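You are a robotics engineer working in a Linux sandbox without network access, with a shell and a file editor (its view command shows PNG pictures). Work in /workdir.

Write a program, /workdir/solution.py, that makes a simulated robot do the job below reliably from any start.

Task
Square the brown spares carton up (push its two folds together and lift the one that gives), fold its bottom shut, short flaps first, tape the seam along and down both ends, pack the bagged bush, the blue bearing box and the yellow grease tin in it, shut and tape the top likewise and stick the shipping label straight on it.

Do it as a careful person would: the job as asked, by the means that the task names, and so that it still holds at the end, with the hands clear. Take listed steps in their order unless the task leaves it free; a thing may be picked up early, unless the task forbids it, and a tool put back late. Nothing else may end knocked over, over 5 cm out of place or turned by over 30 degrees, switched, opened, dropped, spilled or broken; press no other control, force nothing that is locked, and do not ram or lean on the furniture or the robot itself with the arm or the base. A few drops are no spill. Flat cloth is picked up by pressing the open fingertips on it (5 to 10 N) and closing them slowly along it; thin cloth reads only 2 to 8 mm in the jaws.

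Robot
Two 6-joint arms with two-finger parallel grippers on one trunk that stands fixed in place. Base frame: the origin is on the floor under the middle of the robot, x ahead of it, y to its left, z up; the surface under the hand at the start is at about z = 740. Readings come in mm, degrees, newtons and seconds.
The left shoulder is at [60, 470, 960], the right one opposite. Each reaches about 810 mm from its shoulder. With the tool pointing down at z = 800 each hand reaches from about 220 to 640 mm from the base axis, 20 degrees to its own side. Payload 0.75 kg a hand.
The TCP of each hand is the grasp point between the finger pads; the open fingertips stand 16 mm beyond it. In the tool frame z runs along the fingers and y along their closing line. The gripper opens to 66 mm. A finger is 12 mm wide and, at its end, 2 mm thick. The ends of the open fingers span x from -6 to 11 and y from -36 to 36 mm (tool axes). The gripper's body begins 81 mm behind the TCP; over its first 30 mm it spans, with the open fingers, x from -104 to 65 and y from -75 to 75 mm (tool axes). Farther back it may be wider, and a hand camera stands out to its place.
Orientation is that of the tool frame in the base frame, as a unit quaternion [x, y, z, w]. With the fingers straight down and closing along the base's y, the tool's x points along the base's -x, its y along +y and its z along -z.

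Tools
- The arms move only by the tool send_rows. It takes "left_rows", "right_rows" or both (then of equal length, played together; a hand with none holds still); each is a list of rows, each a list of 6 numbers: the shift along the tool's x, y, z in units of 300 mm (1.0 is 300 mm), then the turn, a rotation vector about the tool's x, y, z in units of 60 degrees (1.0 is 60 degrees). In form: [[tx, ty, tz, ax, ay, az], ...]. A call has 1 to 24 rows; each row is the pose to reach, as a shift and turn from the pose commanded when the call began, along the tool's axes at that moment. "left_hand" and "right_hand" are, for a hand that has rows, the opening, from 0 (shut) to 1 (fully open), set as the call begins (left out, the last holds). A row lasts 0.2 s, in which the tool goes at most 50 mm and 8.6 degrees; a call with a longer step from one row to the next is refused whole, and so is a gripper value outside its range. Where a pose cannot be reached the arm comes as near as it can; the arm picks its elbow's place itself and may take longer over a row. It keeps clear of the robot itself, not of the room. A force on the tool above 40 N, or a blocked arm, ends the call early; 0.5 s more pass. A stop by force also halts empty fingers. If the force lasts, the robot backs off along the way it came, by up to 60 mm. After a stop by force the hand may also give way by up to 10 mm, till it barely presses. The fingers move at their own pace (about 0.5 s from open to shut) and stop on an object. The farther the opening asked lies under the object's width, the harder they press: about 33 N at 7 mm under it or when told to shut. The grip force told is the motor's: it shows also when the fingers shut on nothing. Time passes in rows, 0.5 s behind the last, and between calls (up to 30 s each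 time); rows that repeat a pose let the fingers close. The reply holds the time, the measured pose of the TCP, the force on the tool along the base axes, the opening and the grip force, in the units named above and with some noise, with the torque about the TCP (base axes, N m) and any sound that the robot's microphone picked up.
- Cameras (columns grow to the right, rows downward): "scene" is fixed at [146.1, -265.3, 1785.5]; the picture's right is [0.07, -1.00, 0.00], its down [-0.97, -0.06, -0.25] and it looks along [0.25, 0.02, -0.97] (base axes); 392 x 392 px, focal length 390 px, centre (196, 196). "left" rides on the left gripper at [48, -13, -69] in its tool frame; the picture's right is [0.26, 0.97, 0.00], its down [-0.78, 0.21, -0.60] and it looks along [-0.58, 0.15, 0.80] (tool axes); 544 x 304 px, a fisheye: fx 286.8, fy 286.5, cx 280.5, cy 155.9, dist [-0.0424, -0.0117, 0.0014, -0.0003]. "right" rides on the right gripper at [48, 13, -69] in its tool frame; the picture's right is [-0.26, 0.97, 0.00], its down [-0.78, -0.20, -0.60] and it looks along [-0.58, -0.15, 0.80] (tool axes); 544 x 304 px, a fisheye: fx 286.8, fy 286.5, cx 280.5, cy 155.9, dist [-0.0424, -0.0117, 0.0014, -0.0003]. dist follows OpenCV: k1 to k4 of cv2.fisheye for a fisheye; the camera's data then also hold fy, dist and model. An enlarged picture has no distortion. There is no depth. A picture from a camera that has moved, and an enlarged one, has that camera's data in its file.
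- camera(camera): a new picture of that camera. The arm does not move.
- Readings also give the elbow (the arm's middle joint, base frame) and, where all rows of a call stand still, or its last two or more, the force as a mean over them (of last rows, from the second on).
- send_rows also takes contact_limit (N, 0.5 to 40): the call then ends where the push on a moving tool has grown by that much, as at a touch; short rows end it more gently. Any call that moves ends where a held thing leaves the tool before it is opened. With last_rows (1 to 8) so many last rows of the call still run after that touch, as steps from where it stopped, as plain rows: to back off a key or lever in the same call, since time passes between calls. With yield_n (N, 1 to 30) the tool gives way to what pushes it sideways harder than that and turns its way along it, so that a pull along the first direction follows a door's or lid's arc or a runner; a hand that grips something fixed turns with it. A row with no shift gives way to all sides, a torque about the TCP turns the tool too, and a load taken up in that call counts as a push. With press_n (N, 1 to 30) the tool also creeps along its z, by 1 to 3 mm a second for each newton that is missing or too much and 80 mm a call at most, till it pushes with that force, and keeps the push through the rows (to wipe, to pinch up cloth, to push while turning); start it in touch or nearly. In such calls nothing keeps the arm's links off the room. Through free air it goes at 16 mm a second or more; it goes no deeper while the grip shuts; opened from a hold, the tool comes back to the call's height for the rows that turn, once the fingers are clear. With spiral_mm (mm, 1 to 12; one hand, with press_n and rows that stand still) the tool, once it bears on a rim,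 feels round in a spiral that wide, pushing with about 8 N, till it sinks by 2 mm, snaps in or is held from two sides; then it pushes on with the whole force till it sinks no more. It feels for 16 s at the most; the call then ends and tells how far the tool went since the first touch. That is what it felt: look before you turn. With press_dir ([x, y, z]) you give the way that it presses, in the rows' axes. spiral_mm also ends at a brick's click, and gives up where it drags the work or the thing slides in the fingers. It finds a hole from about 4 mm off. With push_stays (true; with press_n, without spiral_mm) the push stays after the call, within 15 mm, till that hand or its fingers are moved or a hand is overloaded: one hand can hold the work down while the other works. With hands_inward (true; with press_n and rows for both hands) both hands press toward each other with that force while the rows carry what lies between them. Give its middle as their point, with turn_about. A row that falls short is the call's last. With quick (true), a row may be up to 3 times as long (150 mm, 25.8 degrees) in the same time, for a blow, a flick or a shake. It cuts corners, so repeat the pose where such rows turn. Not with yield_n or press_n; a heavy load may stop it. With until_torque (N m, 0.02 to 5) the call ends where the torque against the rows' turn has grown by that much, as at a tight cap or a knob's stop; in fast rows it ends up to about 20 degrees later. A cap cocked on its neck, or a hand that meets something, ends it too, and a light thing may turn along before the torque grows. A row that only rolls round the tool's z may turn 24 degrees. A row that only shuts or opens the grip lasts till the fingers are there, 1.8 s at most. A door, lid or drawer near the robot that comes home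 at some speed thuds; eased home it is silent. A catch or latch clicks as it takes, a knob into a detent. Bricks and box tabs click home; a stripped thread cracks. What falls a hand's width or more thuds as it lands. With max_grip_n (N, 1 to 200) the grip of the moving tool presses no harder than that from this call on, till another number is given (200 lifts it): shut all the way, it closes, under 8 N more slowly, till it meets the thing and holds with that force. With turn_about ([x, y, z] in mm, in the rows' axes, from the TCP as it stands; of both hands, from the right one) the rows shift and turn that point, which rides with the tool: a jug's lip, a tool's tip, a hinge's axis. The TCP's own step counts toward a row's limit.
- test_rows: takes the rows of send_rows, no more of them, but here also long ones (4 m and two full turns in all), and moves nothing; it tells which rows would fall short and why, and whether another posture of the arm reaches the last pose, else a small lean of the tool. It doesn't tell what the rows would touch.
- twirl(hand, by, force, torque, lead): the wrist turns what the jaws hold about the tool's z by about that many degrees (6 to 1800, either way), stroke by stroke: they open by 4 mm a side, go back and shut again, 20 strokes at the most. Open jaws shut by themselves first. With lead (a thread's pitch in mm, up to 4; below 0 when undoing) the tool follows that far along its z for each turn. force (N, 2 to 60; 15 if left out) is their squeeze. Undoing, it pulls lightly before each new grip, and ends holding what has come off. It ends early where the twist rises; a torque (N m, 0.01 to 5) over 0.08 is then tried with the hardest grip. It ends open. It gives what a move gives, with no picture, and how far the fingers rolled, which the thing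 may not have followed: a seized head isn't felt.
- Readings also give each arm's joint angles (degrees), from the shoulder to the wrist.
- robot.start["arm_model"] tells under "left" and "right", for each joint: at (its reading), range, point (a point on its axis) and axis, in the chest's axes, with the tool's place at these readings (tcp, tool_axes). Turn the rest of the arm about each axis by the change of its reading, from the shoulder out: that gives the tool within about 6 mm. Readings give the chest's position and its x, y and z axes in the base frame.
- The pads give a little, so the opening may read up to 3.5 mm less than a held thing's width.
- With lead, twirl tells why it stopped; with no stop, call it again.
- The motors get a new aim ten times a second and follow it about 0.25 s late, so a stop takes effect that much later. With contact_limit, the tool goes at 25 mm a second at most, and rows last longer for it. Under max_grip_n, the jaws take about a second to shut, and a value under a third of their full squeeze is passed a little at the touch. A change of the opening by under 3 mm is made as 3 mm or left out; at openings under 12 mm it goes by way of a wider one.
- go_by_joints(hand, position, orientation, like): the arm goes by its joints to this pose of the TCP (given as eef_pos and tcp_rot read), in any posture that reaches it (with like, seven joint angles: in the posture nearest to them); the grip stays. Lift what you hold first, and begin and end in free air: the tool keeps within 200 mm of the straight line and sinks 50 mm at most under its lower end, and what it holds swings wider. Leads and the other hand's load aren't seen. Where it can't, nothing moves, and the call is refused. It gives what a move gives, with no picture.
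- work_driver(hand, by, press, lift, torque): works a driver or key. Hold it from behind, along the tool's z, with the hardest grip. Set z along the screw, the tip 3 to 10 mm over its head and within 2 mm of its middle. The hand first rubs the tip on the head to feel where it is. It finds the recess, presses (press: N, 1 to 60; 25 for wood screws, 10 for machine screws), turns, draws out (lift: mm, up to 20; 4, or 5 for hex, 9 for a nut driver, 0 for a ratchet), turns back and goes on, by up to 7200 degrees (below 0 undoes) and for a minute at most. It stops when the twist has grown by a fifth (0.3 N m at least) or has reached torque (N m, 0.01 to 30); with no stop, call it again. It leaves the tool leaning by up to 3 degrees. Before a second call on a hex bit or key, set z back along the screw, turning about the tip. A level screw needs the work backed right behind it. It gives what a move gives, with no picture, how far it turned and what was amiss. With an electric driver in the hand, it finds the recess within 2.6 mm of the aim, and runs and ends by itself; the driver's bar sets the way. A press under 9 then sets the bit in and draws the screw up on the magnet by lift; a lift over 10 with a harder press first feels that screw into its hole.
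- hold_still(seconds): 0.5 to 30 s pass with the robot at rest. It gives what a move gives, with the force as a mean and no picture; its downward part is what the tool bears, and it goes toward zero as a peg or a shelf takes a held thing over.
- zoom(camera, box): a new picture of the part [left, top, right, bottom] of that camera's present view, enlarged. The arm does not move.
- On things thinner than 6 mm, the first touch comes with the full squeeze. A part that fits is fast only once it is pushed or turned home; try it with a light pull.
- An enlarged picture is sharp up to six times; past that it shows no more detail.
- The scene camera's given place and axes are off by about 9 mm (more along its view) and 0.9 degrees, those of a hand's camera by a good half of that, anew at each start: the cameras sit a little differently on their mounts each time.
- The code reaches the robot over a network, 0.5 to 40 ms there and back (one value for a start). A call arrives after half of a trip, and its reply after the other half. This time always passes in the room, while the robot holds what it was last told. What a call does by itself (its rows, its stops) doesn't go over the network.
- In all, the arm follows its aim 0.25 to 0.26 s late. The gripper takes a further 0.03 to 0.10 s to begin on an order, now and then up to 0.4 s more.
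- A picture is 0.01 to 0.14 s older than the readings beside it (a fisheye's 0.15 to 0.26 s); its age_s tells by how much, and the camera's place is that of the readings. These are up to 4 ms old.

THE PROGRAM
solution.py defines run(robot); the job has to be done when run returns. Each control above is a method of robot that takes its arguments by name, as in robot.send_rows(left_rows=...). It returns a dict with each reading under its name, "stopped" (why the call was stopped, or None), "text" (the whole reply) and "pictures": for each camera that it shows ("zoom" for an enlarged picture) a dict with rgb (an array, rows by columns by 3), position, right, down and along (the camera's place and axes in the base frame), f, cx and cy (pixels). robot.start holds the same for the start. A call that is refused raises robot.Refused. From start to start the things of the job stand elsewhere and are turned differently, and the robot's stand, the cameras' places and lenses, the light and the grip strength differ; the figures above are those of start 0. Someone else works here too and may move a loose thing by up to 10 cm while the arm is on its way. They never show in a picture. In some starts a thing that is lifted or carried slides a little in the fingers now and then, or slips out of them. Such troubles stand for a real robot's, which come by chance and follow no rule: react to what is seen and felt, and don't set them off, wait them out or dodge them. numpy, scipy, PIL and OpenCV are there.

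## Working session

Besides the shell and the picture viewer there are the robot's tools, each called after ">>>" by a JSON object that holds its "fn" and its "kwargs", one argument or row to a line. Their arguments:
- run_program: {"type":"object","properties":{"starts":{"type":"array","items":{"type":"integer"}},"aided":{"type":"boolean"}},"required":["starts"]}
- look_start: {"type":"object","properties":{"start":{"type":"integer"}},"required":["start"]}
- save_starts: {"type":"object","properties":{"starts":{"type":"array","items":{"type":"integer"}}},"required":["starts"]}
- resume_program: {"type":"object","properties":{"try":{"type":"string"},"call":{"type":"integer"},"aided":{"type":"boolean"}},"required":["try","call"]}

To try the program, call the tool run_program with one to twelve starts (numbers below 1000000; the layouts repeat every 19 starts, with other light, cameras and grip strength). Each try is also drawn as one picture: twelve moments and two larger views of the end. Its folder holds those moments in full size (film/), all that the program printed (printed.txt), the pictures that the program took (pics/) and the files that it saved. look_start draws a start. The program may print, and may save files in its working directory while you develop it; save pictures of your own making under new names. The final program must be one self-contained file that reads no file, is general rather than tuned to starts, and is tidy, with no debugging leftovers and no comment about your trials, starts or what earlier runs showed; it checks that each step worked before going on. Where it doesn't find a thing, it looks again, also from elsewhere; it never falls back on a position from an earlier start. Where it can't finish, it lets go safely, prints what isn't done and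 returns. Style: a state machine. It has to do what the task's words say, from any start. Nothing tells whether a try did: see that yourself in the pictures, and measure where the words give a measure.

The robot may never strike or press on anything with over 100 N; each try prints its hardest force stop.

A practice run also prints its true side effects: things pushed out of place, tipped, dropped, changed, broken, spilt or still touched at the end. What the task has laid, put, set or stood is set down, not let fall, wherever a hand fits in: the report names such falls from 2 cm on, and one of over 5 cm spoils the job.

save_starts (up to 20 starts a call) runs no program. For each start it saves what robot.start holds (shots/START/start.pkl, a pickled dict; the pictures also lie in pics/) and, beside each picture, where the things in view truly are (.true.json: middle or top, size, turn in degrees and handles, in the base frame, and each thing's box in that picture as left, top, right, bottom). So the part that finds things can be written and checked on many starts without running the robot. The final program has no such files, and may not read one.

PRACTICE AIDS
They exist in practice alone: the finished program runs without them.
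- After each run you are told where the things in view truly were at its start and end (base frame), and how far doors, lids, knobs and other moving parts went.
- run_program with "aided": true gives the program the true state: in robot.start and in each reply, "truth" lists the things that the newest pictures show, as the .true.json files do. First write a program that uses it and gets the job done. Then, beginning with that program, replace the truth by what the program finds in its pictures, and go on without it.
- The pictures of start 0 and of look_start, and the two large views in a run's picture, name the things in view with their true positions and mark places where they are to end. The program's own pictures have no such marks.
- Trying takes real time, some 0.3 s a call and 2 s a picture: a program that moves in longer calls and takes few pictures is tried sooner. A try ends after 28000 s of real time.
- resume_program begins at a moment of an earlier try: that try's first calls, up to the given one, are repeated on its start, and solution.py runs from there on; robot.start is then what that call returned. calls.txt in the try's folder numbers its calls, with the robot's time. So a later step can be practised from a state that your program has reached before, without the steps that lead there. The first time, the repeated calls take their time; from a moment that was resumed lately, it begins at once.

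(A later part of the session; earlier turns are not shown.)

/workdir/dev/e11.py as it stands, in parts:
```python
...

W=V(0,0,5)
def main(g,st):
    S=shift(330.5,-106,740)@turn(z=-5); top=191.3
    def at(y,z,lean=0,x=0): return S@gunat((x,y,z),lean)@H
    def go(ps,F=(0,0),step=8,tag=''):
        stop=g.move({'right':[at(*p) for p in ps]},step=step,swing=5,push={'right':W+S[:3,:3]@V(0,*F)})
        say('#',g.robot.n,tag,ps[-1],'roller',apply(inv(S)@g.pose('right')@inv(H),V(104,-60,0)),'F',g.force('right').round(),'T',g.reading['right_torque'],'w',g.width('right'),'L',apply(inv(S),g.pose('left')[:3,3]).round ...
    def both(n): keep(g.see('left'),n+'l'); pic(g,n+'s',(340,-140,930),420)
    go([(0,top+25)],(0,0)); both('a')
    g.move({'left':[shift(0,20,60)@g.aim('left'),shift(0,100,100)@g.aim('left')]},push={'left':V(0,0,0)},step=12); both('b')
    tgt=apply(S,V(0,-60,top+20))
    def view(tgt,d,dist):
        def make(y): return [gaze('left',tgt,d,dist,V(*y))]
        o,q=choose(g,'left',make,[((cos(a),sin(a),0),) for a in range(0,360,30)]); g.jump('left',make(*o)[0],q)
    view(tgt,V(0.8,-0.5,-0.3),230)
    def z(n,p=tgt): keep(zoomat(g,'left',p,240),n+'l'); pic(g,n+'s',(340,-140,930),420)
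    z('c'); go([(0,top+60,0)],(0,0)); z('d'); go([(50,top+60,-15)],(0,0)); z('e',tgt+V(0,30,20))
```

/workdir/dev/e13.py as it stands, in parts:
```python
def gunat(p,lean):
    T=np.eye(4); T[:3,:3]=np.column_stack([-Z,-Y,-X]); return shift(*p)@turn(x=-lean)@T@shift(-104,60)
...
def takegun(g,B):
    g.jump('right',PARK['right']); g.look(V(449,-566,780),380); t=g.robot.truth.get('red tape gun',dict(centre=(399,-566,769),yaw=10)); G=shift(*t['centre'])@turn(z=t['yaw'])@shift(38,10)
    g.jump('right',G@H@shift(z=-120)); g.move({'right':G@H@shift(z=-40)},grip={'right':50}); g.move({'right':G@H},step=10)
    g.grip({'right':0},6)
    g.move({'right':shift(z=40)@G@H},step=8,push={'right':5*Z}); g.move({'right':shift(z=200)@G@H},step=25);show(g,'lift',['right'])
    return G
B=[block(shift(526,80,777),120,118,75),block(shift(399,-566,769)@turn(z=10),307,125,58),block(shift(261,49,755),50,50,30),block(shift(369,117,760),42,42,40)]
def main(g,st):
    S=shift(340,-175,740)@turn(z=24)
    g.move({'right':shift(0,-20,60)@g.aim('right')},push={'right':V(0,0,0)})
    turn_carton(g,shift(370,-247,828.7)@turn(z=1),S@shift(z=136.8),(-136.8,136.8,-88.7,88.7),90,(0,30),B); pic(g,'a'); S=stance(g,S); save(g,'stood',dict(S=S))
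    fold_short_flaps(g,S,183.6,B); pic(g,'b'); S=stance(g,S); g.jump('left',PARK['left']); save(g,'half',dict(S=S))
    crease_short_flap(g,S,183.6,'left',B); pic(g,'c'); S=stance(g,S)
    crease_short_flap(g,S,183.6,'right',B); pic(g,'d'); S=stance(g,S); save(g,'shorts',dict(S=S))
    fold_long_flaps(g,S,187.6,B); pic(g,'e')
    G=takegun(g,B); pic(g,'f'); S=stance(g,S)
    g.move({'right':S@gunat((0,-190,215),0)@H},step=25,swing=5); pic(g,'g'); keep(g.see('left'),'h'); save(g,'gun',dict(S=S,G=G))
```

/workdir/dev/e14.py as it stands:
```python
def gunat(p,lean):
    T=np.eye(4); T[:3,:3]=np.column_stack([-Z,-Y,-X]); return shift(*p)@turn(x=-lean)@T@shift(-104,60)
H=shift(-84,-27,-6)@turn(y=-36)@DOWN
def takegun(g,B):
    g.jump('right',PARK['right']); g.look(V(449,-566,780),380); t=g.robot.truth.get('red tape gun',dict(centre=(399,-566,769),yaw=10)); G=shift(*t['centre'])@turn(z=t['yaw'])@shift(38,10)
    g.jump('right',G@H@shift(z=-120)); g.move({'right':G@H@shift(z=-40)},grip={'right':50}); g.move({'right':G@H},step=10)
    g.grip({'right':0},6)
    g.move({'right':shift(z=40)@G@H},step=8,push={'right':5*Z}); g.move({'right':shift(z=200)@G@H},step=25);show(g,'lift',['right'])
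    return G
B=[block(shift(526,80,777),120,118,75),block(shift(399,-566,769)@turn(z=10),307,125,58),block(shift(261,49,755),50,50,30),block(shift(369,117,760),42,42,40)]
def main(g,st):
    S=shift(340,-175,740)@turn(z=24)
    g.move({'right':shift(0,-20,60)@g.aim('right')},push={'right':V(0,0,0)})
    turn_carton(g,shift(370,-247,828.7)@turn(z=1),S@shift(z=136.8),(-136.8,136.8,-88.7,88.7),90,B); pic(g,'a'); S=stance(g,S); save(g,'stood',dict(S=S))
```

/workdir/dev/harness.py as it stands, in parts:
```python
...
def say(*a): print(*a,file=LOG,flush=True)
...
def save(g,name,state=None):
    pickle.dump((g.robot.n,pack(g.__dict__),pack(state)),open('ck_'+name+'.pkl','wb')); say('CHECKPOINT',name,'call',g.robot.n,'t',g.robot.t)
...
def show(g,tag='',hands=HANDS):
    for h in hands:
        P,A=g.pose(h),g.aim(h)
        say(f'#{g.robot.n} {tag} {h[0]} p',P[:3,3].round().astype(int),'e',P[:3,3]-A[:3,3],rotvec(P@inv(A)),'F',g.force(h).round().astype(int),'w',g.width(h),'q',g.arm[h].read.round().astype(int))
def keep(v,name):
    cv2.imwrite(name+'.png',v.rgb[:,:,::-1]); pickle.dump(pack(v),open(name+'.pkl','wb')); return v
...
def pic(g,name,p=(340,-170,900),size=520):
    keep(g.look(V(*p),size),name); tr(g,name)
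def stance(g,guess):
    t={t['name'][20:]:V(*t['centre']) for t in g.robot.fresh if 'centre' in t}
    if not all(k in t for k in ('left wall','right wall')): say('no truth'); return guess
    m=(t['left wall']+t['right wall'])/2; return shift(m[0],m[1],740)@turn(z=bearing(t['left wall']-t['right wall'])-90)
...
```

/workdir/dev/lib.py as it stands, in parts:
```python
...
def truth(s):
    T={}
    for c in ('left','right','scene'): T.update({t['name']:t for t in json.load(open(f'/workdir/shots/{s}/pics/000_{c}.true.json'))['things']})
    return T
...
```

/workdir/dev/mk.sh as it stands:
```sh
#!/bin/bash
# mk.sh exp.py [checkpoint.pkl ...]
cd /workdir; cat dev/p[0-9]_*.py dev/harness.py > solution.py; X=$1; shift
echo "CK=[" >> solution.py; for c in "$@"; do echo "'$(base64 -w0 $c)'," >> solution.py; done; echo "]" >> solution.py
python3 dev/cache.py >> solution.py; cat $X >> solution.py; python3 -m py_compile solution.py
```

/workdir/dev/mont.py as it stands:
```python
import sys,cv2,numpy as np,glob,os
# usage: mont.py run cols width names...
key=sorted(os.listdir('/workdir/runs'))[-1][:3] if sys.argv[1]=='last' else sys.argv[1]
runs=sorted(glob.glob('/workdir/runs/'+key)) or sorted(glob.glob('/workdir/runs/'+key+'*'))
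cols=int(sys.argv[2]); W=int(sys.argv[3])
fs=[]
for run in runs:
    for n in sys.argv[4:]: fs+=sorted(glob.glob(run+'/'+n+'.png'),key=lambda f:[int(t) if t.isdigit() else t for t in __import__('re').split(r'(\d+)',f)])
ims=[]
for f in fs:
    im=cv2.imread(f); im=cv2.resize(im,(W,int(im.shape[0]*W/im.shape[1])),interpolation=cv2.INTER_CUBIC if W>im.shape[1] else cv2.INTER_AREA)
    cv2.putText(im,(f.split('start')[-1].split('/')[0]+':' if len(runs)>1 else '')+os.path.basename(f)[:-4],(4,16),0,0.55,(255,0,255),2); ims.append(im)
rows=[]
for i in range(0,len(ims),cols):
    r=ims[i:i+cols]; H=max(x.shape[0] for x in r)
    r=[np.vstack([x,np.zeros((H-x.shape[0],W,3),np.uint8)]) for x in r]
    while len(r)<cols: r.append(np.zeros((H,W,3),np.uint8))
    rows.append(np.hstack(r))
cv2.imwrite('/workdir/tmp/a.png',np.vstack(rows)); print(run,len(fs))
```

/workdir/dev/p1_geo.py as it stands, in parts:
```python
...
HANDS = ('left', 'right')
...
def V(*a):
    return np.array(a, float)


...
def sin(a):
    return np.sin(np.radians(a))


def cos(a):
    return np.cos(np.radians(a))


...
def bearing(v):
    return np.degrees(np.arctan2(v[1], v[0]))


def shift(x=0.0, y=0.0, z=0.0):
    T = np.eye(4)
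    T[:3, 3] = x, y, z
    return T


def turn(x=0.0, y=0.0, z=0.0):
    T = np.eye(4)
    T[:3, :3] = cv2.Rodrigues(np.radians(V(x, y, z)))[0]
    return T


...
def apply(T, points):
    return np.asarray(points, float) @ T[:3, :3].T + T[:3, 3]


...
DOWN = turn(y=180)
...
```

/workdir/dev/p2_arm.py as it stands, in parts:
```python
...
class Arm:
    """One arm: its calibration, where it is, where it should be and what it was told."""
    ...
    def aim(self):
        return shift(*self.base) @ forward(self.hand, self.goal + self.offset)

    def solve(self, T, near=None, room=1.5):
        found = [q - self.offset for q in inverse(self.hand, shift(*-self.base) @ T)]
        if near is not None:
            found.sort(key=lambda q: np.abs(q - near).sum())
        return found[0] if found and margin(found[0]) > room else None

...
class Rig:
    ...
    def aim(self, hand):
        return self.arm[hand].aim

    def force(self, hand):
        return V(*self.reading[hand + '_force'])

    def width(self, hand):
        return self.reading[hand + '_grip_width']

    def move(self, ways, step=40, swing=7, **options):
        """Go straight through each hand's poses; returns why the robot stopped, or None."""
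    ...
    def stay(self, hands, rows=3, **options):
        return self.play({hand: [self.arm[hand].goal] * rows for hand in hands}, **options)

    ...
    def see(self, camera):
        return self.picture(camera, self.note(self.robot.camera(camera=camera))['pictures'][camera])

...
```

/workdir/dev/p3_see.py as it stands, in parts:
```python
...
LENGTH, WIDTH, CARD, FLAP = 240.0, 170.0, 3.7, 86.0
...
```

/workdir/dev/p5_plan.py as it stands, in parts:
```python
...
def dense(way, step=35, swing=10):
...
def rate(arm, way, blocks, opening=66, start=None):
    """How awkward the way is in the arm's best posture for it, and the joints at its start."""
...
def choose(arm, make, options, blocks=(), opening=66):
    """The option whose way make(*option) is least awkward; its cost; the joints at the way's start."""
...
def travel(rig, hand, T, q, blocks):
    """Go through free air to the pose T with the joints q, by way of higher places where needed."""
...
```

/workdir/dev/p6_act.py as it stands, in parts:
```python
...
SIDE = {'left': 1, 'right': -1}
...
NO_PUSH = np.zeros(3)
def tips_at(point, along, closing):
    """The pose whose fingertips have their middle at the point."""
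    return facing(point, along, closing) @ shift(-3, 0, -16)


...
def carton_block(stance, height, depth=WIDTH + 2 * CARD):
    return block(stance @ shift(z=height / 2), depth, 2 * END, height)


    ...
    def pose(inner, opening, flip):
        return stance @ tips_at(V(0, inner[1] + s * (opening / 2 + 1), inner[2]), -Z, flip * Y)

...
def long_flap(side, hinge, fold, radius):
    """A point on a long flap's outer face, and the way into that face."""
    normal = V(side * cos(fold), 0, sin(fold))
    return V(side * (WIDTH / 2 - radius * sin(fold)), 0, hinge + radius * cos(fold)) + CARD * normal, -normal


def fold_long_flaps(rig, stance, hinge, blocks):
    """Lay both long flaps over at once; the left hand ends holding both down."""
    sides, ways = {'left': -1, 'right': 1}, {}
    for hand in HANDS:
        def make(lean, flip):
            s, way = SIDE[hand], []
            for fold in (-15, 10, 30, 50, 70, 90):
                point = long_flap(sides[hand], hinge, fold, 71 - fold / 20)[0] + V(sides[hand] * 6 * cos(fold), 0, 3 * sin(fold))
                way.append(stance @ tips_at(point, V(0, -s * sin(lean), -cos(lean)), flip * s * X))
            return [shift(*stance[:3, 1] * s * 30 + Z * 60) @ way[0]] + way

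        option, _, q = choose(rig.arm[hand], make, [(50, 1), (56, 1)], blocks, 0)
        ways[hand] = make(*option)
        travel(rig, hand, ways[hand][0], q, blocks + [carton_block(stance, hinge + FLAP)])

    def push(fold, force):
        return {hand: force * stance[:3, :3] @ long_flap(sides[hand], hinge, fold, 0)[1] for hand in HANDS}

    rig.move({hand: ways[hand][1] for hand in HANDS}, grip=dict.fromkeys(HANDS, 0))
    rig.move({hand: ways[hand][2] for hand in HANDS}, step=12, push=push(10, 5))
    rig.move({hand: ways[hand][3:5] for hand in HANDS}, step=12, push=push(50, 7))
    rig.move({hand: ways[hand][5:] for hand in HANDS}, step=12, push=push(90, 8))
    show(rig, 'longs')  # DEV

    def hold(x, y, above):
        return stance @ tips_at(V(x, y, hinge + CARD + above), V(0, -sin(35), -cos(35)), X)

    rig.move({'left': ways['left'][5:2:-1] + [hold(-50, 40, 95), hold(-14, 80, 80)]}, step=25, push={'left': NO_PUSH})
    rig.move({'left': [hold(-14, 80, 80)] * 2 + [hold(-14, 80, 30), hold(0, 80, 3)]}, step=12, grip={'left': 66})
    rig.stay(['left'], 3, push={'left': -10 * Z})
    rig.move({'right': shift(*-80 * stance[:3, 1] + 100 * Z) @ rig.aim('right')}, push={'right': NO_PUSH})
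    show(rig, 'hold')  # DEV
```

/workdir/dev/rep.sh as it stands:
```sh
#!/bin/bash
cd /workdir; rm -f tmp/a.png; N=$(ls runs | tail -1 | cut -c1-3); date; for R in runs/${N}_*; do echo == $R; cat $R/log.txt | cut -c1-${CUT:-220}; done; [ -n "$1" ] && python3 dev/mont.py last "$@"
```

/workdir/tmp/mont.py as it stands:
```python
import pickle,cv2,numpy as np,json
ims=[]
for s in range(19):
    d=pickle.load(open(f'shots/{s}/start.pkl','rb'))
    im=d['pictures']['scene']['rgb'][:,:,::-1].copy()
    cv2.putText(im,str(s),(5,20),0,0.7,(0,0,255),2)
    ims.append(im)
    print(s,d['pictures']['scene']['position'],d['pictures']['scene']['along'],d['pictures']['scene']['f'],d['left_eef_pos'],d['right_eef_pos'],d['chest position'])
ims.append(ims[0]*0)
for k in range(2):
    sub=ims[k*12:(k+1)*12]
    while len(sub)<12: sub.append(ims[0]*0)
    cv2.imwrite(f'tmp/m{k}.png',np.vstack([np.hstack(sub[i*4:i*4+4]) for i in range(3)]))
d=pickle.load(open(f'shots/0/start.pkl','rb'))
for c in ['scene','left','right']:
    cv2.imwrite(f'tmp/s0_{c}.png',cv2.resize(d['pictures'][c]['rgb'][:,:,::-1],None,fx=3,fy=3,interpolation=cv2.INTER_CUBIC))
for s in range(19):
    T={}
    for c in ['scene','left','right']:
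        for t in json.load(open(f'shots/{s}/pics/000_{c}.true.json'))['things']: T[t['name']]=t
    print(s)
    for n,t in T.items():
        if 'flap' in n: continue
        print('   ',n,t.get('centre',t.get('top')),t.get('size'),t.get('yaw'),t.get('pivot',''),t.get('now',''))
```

View /workdir/tmp/a.png

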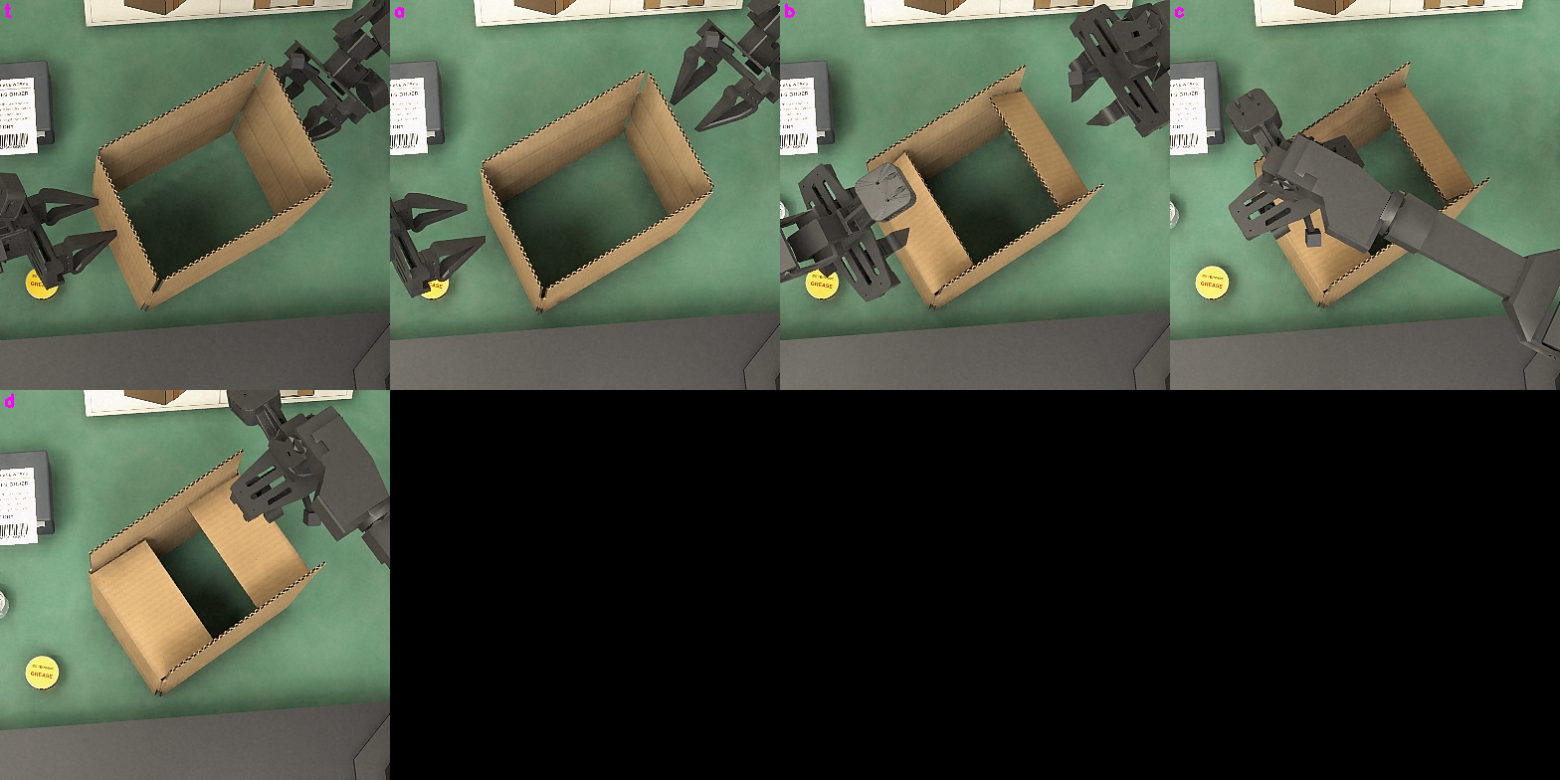

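```bash
cd /workdir && python3 - <<'E'
p=open('dev/p6_act.py').read()
a=p.index("def fold_long_flaps")
p=p[:a]+'''def fold_long_flaps(rig, stance, hinge, blocks):
    """Lay both long flaps over at once; the left hand ends holding both down."""
    sides, ways = {'left': -1, 'right': 1}, {}
    for hand in HANDS:
        def make(lean, flip):
            s, points = SIDE[hand], []
            for fold in (-15, 10, 30, 50, 70, 90):
                point = long_flap(sides[hand], hinge, fold, 71 - fold / 20)[0]
                points.append(point + V(sides[hand] * 6 * cos(fold), -s * 9 * cos(fold), 3 * sin(fold)))
            points.insert(0, points[0] + V(0, s * 30, 60))
            if hand == 'left':
                points += points[5:2:-1] + [V(x, y, hinge + CARD + z) for x, y, z in
                                            ((-50, 45, 95), (-14, 80, 80), (-14, 80, 30), (0, 80, 3))]
            return [stance @ tips_at(point, V(0, -s * sin(lean), -cos(lean)), flip * s * X) for point in points]

        option, _, q = choose(rig.arm[hand], make, [(50, 1), (56, 1)], blocks, 0)
        ways[hand] = make(*option)
        travel(rig, hand, ways[hand][0], q, blocks + [carton_block(stance, hinge + FLAP)])

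    def push(fold, force):
        return {hand: force * stance[:3, :3] @ long_flap(sides[hand], hinge, fold, 0)[1] for hand in HANDS}

    rig.move({hand: ways[hand][1] for hand in HANDS}, grip=dict.fromkeys(HANDS, 0))
    rig.move({hand: ways[hand][2] for hand in HANDS}, step=12, push=push(10, 5))
    rig.move({hand: ways[hand][3:5] for hand in HANDS}, step=12, push=push(50, 7))
    rig.move({hand: ways[hand][5:7] for hand in HANDS}, step=12, push=push(90, 8))
    show(rig, 'longs')  # DEV
    rig.move({'left': ways['left'][7:12]}, step=25, push={'left': NO_PUSH})
    rig.move({'left': ways['left'][11:12] * 2 + ways['left'][12:]}, step=12, grip={'left': 66})
    rig.stay(['left'], 3, push={'left': -10 * Z})
    rig.move({'right': shift(*-80 * stance[:3, 1] + 100 * Z) @ rig.aim('right')}, push={'right': NO_PUSH})
    show(rig, 'hold')  # DEV
'''
open('dev/p6_act.py','w').write(p)
h=open('dev/harness.py').read()
e=open('dev/e13.py').read()
h+=e[:e.index('def main')]
open('dev/harness.py','w').write(h)
open('dev/e14.py','w').write('''
W=V(0,0,5)
def main(g,st):
    S=st['S']; top=191.3
    def at(y,z,lean=0,x=0): return S@gunat((x,y,z),lean)@H
    def go(ps,F=(0,0),step=8,tag=''):
        stop=g.move({'right':[at(*p) for p in ps]},step=step,swing=5,push={'right':W+S[:3,:3]@V(0,*F)})
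        say('#',g.robot.n,tag,ps[-1],'roller',apply(inv(S)@g.pose('right')@inv(H),V(104,-60,0)),'F',S[:3,:3].T@g.force('right'),'w',g.width('right'),'L',apply(inv(S),g.pose('left')[:3,3]).round(),g.force('left').round())
    def both(n): keep(g.see('left'),n+'l'); keep(g.see('right'),n+'r'); pic(g,n+'s',(340,-140,930),420)
    fold_long_flaps(g,S,187.6,B); pic(g,'e'); S=stance(g,S)
    G=takegun(g,B); pic(g,'f'); S=stance(g,S); say(S[:3,3],bearing(S[:2,0]))
    go([(-190,215)],step=25); both('a'); save(g,'gun',dict(S=S,G=G)); say([t for t in g.robot.fresh if 'gun' in t['name']])
    go([(-160,135)],step=15); go([(-137,135)],step=5); go([(-135.7,135)]*3,(5,0))
    go([(-135.7,top-3)],(5,0))
    go([(-123.7-12*cos(a),top-3+15*sin(a)) for a in (30,60,90)],(2,-1)); both('b')
    go([(-110,top+12)],(0,-6))
    go([(20,top+12)],(0,-8)); both('c'); save(g,'mid',dict(S=S,G=G))
''')
E
dev/mk.sh dev/e14.py runs/034_start13/ck_shorts.pkl && python3 dev/dry.py 13
```

```text
EXC
resumed 0.0
CHOSE left [56.  1.] 61 [ 81.  42.  40. -25.  43.  30.]
CHOSE right [50.  1.] 34 [ 22.  36.  50.  49.  99. -92.]
no truth
no truth
[ 353.5 -177.5  740. ] 30.883058304430424
CHECKPOINT gun call 100 t 40.400000000000006
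[]
Traceback (most recent call last):
  File "solution.py", line 958, in run
  File "solution.py", line 1006, in main
  File "solution.py", line 996, in go
  File "solution.py", line 233, in move
x.Trouble: the right hand cannot reach [ 416. -271. 1131.]

t 49 calls 35
```

>>> {"fn": "resume_program", "kwargs": {
  "try": "034_start13",
  "call": 74,
  "aided": true
}}

```text
start 13: the program ran to its end; ended at 144 s after 27 calls; force stops 0; side effects: spares carton back bottom is still touched; spares carton front bottom is still touched; spares gun is still touched; spares gun does not stay where it was left; picture: runs/035_start13/film.png
truly, at the start (base frame, mm): brown spares carton middle [370.0, -145.0, 742.0], turned -90.0 degrees; bagged bush middle [369.0, 117.0, 760.0], turned 138.0 degrees; brown spares carton inside top [325.0, -145.0, 828.0], turned -90.0 degrees; blue bearing box middle [284.0, 238.0, 751.0], turned -159.0 degrees; yellow grease tin middle [261.0, 49.0, 755.0], turned -103.0 degrees; shipping label middle [500.0, 80.0, 815.0], turned -90.0 degrees; label feeder middle [526.0, 80.0, 777.0], turned -90.0 degrees; brown spares carton left bottom flap middle [280.0, -110.0, 749.0], turned to 0.0 degrees (shut 90.0, open 0.0); brown spares carton left wall middle [370.0, -110.0, 749.0], turned to 2.0 degrees (shut 90.0, open 0.0); brown spares carton front bottom flap middle [276.0, -145.0, 742.0], turned to 0.0 degrees (shut 90.0, open 0.0); brown spares carton left top flap middle [460.0, -110.0, 749.0], turned to 0.0 degrees (shut 90.0, open 0.0); brown spares carton back bottom flap middle [276.0, -315.0, 752.0], turned to 0.0 degrees (shut 90.0, open 0.0); brown spares carton back wall middle [370.0, -315.0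, 752.0], turned to 178.0 degrees (shut 90.0, open 0.0); brown spares carton front top flap middle [464.0, -145.0, 742.0], turned to 0.0 degrees (shut 90.0, open 0.0); brown spares carton back top flap middle [464.0, -315.0, 752.0], turned to 0.0 degrees (shut 90.0, open 0.0)
truly, at the end (base frame, mm): brown spares carton middle [270.0, -205.0, 876.0], turned -69.0 degrees; bagged bush middle [369.0, 117.0, 760.0], turned 138.0 degrees; brown spares carton inside top [352.0, -174.0, 921.0], turned -69.0 degrees; blue bearing box middle [284.0, 238.0, 751.0], turned -159.0 degrees; yellow grease tin middle [261.0, 49.0, 755.0], turned -103.0 degrees; shipping label middle [500.0, 80.0, 815.0], turned -90.0 degrees; brown spares carton left bottom flap middle [324.0, -103.0, 923.0], turned to 90.1 degrees (shut 90.0, open 0.0); red tape gun middle [431.0, -375.0, 1023.0], turned 65.0 degrees; brown spares carton left wall middle [310.0, -62.0, 876.0], turned to 88.6 degrees (shut 90.0, open 0.0); brown spares carton front bottom flap middle [311.0, -190.0, 927.0], turned to 90.0 degrees (shut 90.0, open 0.0); brown spares carton back bottom flap middle [394.0, -163.0, 927.0], turned to 90.3 degrees (shut 90.0, open 0.0); brown spares carton back wall middle [434.0, -148.0, 876.0], turned to 91.4 degrees (shut 90.0, open 0.0); brown spares carton left top flap middle [310.0, -62.0, 786.0], turned to -0.0 degrees (shut 90.0, open 0.0); brown spares carton right bottom flap middle [381.0, -250.0, 923.0], turned to 90.1 degrees (shut 90.0, open 0.0); brown spares carton front top flap middle [270.0, -205.0, 783.0], turned to -1.0 degrees (shut 90.0, open 0.0); brown spares carton right wall middle [395.0, -290.0, 876.0], turned to 88.6 degrees (shut 90.0, open 0.0)
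truly, parts that move: brown spares carton left bottom flap turns from 90 (shut) to 0 (open) degrees: 0 at the start, 0 to 172 on the way, 90.1 at the end; brown spares carton left wall turns from 90 (shut) to 0 (open) degrees: 2 at the start, 2 to 92.1 on the way, 88.6 at the end; brown spares carton front bottom flap turns from 90 (shut) to 0 (open) degrees: 0 at the start, -1.5 to 90.3 on the way, 90 at the end; brown spares carton left top flap turns from 90 (shut) to 0 (open) degrees: 0 at the start, 0 to 0 on the way, -0 at the end; brown spares carton back bottom flap turns from 90 (shut) to 0 (open) degrees: 0 at the start, -1.5 to 90.3 on the way, 90.3 at the end; brown spares carton back wall turns from 90 (shut) to 0 (open) degrees: 178 at the start, 87.9 to 178 on the way, 91.4 at the end; brown spares carton front top flap turns from 90 (shut) to 0 (open) degrees: 0 at the start, -1 to 0.8 on the way, -1 at the end; brown spares carton back top flap turns from 90 (shut) to 0 (open) degrees: 0 at the start, 0 to 2.1 on the way, 2.1 at the end
EXC
```

```bash
cd /workdir && CUT=200 dev/rep.sh 3 520 '[abc][lrs]'
```

```text
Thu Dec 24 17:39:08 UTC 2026
== runs/035_start13
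resumed 0.5
CHOSE left [56.  1.] 61 [ 81.  42.  40. -25.  43.  30.]
CHOSE right [50.  1.] 34 [ 22.  36.  50.  49.  99. -92.]
#81 longs l p [ 329 -176  945] e [-2.7  1.  -1. ] [0.4 0.2 0.2] F [ 1 -4  7] w 0.0 q [ 71  43  62 -27  19  31]
#81 longs r p [ 374 -177  946] e [-0.7  0.  -1.2] [ 0.1 -0.1  0. ] F [ 2  0 13] w 0.0 q [  22   21   98   50   77 -117]
#85 hold l p [304 -99 946] e [-3.  -0.1  0.2] [-0.2  0.3 -0.2] F [-2  0 11] w 66.1 q [ 70  27  91 -54   8  59]
#85 hold r p [ 415 -247 1046] e [-0.3 -1.4 -0.9] [-0.6  0.2  0.1] F [ 0  0 -2] w 0.0 q [  12   18   82   46   97 -109]
   TRUTH e carton@[ 270 -205  876] y-69.0 t90 bbf=90 btf=2 bw=91 fbf=89 ftf=-1 lbf=90 ltf=-0 lw=89 rbf=90 rw=89
#94 lift r p [ 355 -591  963] e [-1.3 -0.1  0.2] [-0.5 -0.2  0.8] F [ 1  1 -6] w 21.8 q [-38 -18 136  39  43 -73]
   TRUTH f carton@[ 270 -205  876] y-69.0 t90 bbf=90 btf=2 bw=91 fbf=90 ftf=-1 lbf=90 ltf=-0 lw=89 rbf=90 red tape gun@[ 397 -568  970] y11.0 t0
no truth
[ 352.5 -176.   740. ] 20.44580816558754
# 97  (-190, 215) roller [   3.5 -189.1  218.2] F [-1.4  0.4 -5.5] w 21.8 L [-18.  90. 205.] [-1. -0. 11.]
   TRUTH as carton@[ 270 -205  876] y-69.0 t90 bbf=90 btf=2 bw=91 fbf=90 ftf=-1 lbf=90 ltf=-0 lw=89 rbf=90 red tape gun@[ 440 -404 1102] y13.0 t90
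CHECKPOINT gun call 100 t 142.6
[{'name': 'red tape gun', 'centre': [440.0, -404.0, 1102.0], 'size': [307.0, 125.0, 58.0], 'yaw': 13.0, 'tilt': 90, 'foot_top_z': [949.0, 1256.0], 'handles': [[433.0, -388.0, 1196.0]]}]
# 101  (-160, 135) roller [   4.1 -159.1  138.4] F [-0.5 -0.6 -2.8] w 21.8 L [-18.  90. 205.] [-1.  1. 12.]
Traceback (most recent call last):
  File "solution.py", line 958, in run
    try: main(*begin(robot))
         ~~~~^^^^^^^^^^^^^^^
  File "solution.py", line 1002, in main
    go([(-160,135)],step=15); go([(-137,135)],step=5); go([(-135.7,135)]*3,(5,0))
                              ~~^^^^^^^^^^^^^^^^^^^^^
  File "solution.py", line 996, in go
    stop=g.move({'right':[at(*p) for p in ps]},step=step,swing=5,push={'right':W+S[:3,:3]@V(0,*F)})
  File "solution.py", line 233, in move
    raise Trouble(f'the {hand} hand cannot reach {T[:3, 3].round()}')
<run_path>.Trouble: the right hand cannot reach [ 421. -342. 1063.]

/workdir/runs/035_start13 3
```

View /workdir/tmp/a.png

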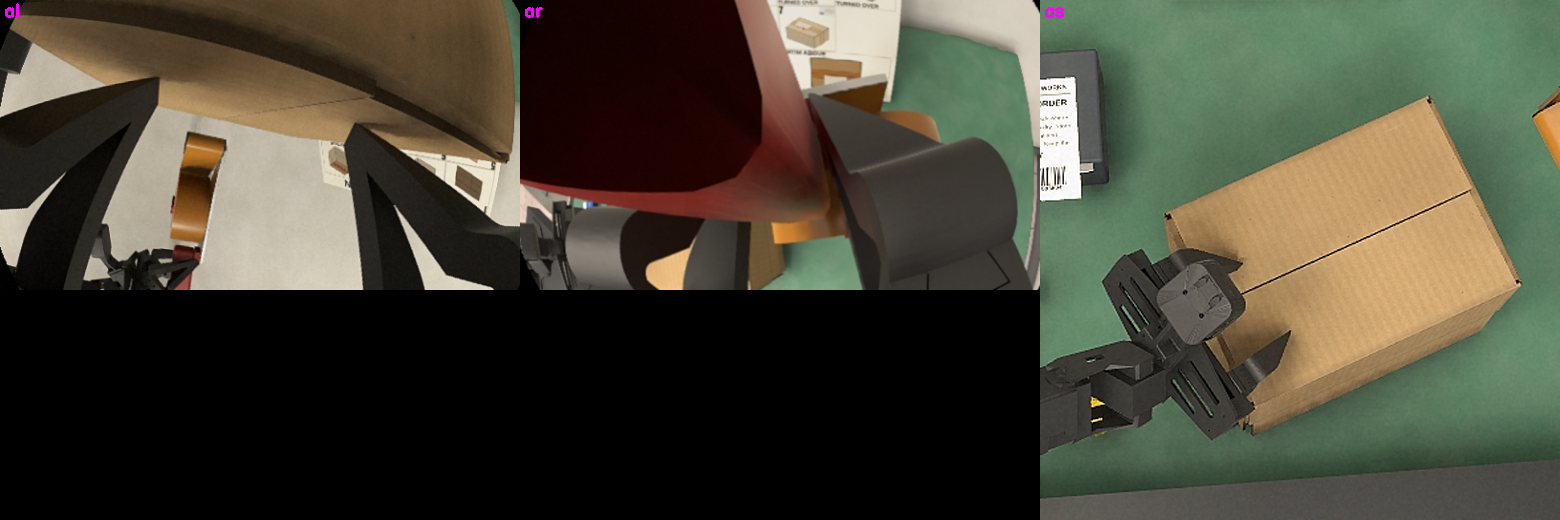

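```bash
cd /workdir && cat > dev/t8.py <<'E'
exec(open('/workdir/dev/lib.py').read())
def gunat(p,lean):
    T=np.eye(4); T[:3,:3]=np.column_stack([-Z,-Y,-X]); return shift(*p)@turn(x=-lean)@T@shift(-104,60)
arm=Arm('right')
def way(S,top,H,l0=0,l1=52):
    P=[(-170,top-55,l0),(-136,top-55,l0),(-136,top+12,l0),(0,top+12,l0),(136,top+12,l1),(136,top-60,l1),(136,top-60,35),(170,top-60,35)]
    return [S@gunat((0,y,z),l)@H for y,z,l in P]
for yaw,yc in ((10,-205),(20,-176),(28,-176),(35,-150)):
  S=shift(345,yc,740)@turn(z=yaw)
  for top in (191.3,109):
    for tilt in (20,36,50,60):
      for flip in (0,180):
        H=shift(-84,-27,-6)@turn(y=-tilt)@DOWN@turn(z=flip)
        w=way(S,top,H); c,q=rate(arm,w,[],22)
        if q is not None:
            p=[q]
            for T in dense(w): p.append(arm.solve(T,p[-1]))
            p=np.array(p); print(yaw,top,tilt,flip,round(c),p.min(0).round(),p.max(0).round())
        elif flip==0 and tilt==36: print(yaw,top,tilt,flip,'NO',[None if arm.solve(T,V(0,0,90,0,90,0)) is None else arm.solve(T,V(0,0,90,0,90,0)).round()[2:] for T in w[1::2]])
E
python3 dev/t8.py
```

```text
10 191.3 20 0 110 [  13.  -40.   49.  -88.    3. -142.] [ 85.  46. 148. -46.  90. -86.]
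10 191.3 20 180 108 [ 13. -40.  49. -88.   3.  38.] [ 85.  46. 148. -46.  90.  94.]
10 191.3 36 0 NO [array([ 135.,  -25.,   27., -149.]), array([ 114.,  -46.,   54., -117.]), None, array([  41.,  -61.,   95., -131.])]
10 109 20 180 88 [  13.  -35.   58.    8.  -87. -129.] [ 85.  53. 158. 103. -16.  -6.]
10 109 36 0 NO [array([ 148.,  -64.,   13., -108.]), array([ 127.,  -57.,   44., -100.]), array([  33.,  -67.,   99., -136.]), array([  53.,  -61.,   89., -119.])]
20 191.3 36 0 NO [array([ 130.,   -6.,   22., -173.]), array([ 112.,  -39.,   46., -128.]), array([  38.,  -68.,   97., -144.]), array([  51.,  -61.,   89., -130.])]
20 109 20 180 123 [  13.  -26.   66.  -16.  -82. -126.] [ 89.  49. 151. 100.  -8.  12.]
20 109 36 0 NO [array([ 142.,  -37.,    4., -142.]), array([ 125.,  -54.,   35., -110.]), array([  46.,  -67.,   92., -132.]), array([  61.,  -62.,   82., -118.])]
28 191.3 36 0 NO [array([126.,  22.,  23., 153.]), array([ 113.,  -28.,   39., -144.]), array([  61.,  -68.,   89., -135.]), array([  68.,  -62.,   81., -126.])]
28 191.3 36 180 45 [ 10. -24.  50. -69.  23. -43.] [ 92.  41. 126.  35.  94.  57.]
28 109 36 0 NO [array([137.,  72.,   9., 102.]), array([ 126.,  -44.,   25., -126.]), array([  66.,  -69.,   85., -125.]), array([  76.,  -64.,   75., -114.])]
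28 109 36 180 107 [ 10. -21.  62. -69.   9. -87.] [ 92.  47. 137.  76.  89.  71.]
28 109 50 180 53 [ 12. -16.  36. -61.  25. -33.] [ 90.  56. 127.  23. 104.  57.]
35 191.3 36 0 NO [array([121.,  31.,  24., 142.]), array([ 110.,  -20.,   35., -155.]), array([  65.,  -69.,   85., -135.]), array([  71.,  -63.,   77., -126.])]
35 191.3 36 180 40 [ 13. -18.  56. -69.  24. -50.] [ 95.  39. 121.  40.  89.  56.]
35 109 20 180 123 [  11.  -16.   85.  -61.  -73. -119.] [ 96.  40. 140.  95.  -9.  54.]
35 109 36 0 NO [array([131.,  75.,  13.,  97.]), array([ 123.,  -34.,   21., -140.]), array([  71.,  -71.,   81., -124.]), array([  79.,  -66.,   71., -114.])]
35 109 36 180 85 [ 13. -15.  66. -71.  13. -88.] [ 95.  45. 131.  75.  84.  69.]
35 109 50 180 43 [ 15. -11.  43. -61.  27. -39.] [ 94.  52. 121.  26.  99.  56.]
```

```bash
cd /workdir && cat > dev/t8.py <<'E'
exec(open('/workdir/dev/lib.py').read())
def gunat(p,lean):
    T=np.eye(4); T[:3,:3]=np.column_stack([-Z,-Y,-X]); return shift(*p)@turn(x=-lean)@T@shift(-104,60)
arm=Arm('right')
def way(S,top,H,l0=0,l1=50):
    P=[(-170,top-55,l0),(-136,top-55,l0),(-136,top+12,l0),(0,top+12,l0),(136,top+12,l1),(136,top-60,l1),(136,top-60,30),(170,top-60,30)]
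    return [S@gunat((0,y,z),l)@H for y,z,l in P]
Hs={(t,f):shift(-84,-27,-6)@turn(y=-t)@DOWN@turn(z=f) for t in (15,25,36,45) for f in (0,180)}
for yaw,yc in ((15,-200),(22,-176),(22,-200),(30,-176),(30,-150),(30,-200),(38,-150)):
  for xc in (320,370):
    S=shift(xc,yc,740)@turn(z=yaw); out=[]
    for top in (191.3,109):
        c=sorted((round(min(999,rate(arm,way(S,top,H,l0),[],22)[0])),k,l0) for k,H in Hs.items() for l0 in (-20,0,20)); out.append(c[:2])
    print(yaw,xc,yc,*out)
for s in range(19):
    t=truth(s).get('red tape gun')
    if t:
        G=shift(*t['centre'])@turn(z=t['yaw'])@shift(38,10)
        print(s,t['centre'],t['yaw'],[round(min(999,rate(arm,[shift(z=150)@G@H,G@H@shift(z=-60),G@H],[],45)[0])) for k,H in Hs.items()])
E
python3 dev/t8.py
```

```text
15 320 -200 [(35, (15, 180), 20), (36, (15, 0), 20)] [(38, (25, 180), 20), (39, (15, 0), 20)]
15 370 -200 [(37, (25, 180), 20), (39, (15, 0), 20)] [(37, (15, 0), 20), (37, (15, 180), 20)]
22 320 -176 [(35, (25, 180), 20), (38, (25, 0), 20)] [(38, (15, 0), 20), (38, (15, 180), 20)]
22 370 -176 [(49, (36, 180), 20), (51, (25, 180), 20)] [(36, (15, 0), 20), (36, (15, 180), 20)]
22 320 -200 [(37, (36, 180), 20), (41, (25, 180), 20)] [(39, (36, 180), 20), (41, (36, 0), 20)]
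22 370 -200 [(36, (36, 180), 20), (40, (36, 0), 20)] [(39, (15, 0), 20), (39, (15, 180), 20)]
30 320 -176 [(32, (36, 180), 20), (37, (36, 0), 20)] [(36, (45, 180), 20), (40, (45, 0), 20)]
30 370 -176 [(38, (45, 180), 20), (39, (36, 180), 0)] [(42, (45, 180), 20), (47, (45, 0), 20)]
30 320 -150 [(40, (36, 180), 20), (44, (36, 0), 20)] [(38, (15, 0), 20), (38, (15, 180), 20)]
30 370 -150 [(40, (36, 180), 20), (44, (36, 180), 0)] [(41, (15, 180), 20), (42, (15, 0), 20)]
30 320 -200 [(33, (45, 180), 0), (33, (45, 180), 20)] [(39, (45, 180), 20), (42, (45, 0), 20)]
30 370 -200 [(30, (45, 180), 20), (34, (45, 180), 0)] [(47, (45, 180), 0), (48, (45, 180), 20)]
38 320 -150 [(33, (45, 180), 20), (34, (45, 180), 0)] [(43, (45, 180), 20), (47, (45, 180), 0)]
38 370 -150 [(30, (45, 180), 20), (33, (45, 180), 0)] [(45, (45, 180), 0), (50, (45, 180), 20)]
4 [452.0, -519.0, 769.0] 20.0 [26, 30, 48, 49, 38, 36, 33, 33]
7 [449.0, -566.0, 769.0] 10.0 [28, 32, 53, 55, 41, 40, 35, 59]
8 [445.0, -677.0, 769.0] 24.0 [17, 18, 20, 19, 22, 19, 23, 20]
9 [348.0, -599.0, 769.0] 13.0 [39, 55, 44, 999, 112, 999, 999, 999]
11 [489.0, -577.0, 769.0] -6.0 [26, 43, 77, 85, 108, 109, 91, 97]
16 [460.0, -621.0, 769.0] 30.0 [17, 19, 21, 20, 22, 20, 23, 21]
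17 [435.0, -604.0, 769.0] 3.0 [29, 33, 56, 58, 43, 42, 36, 999]
```

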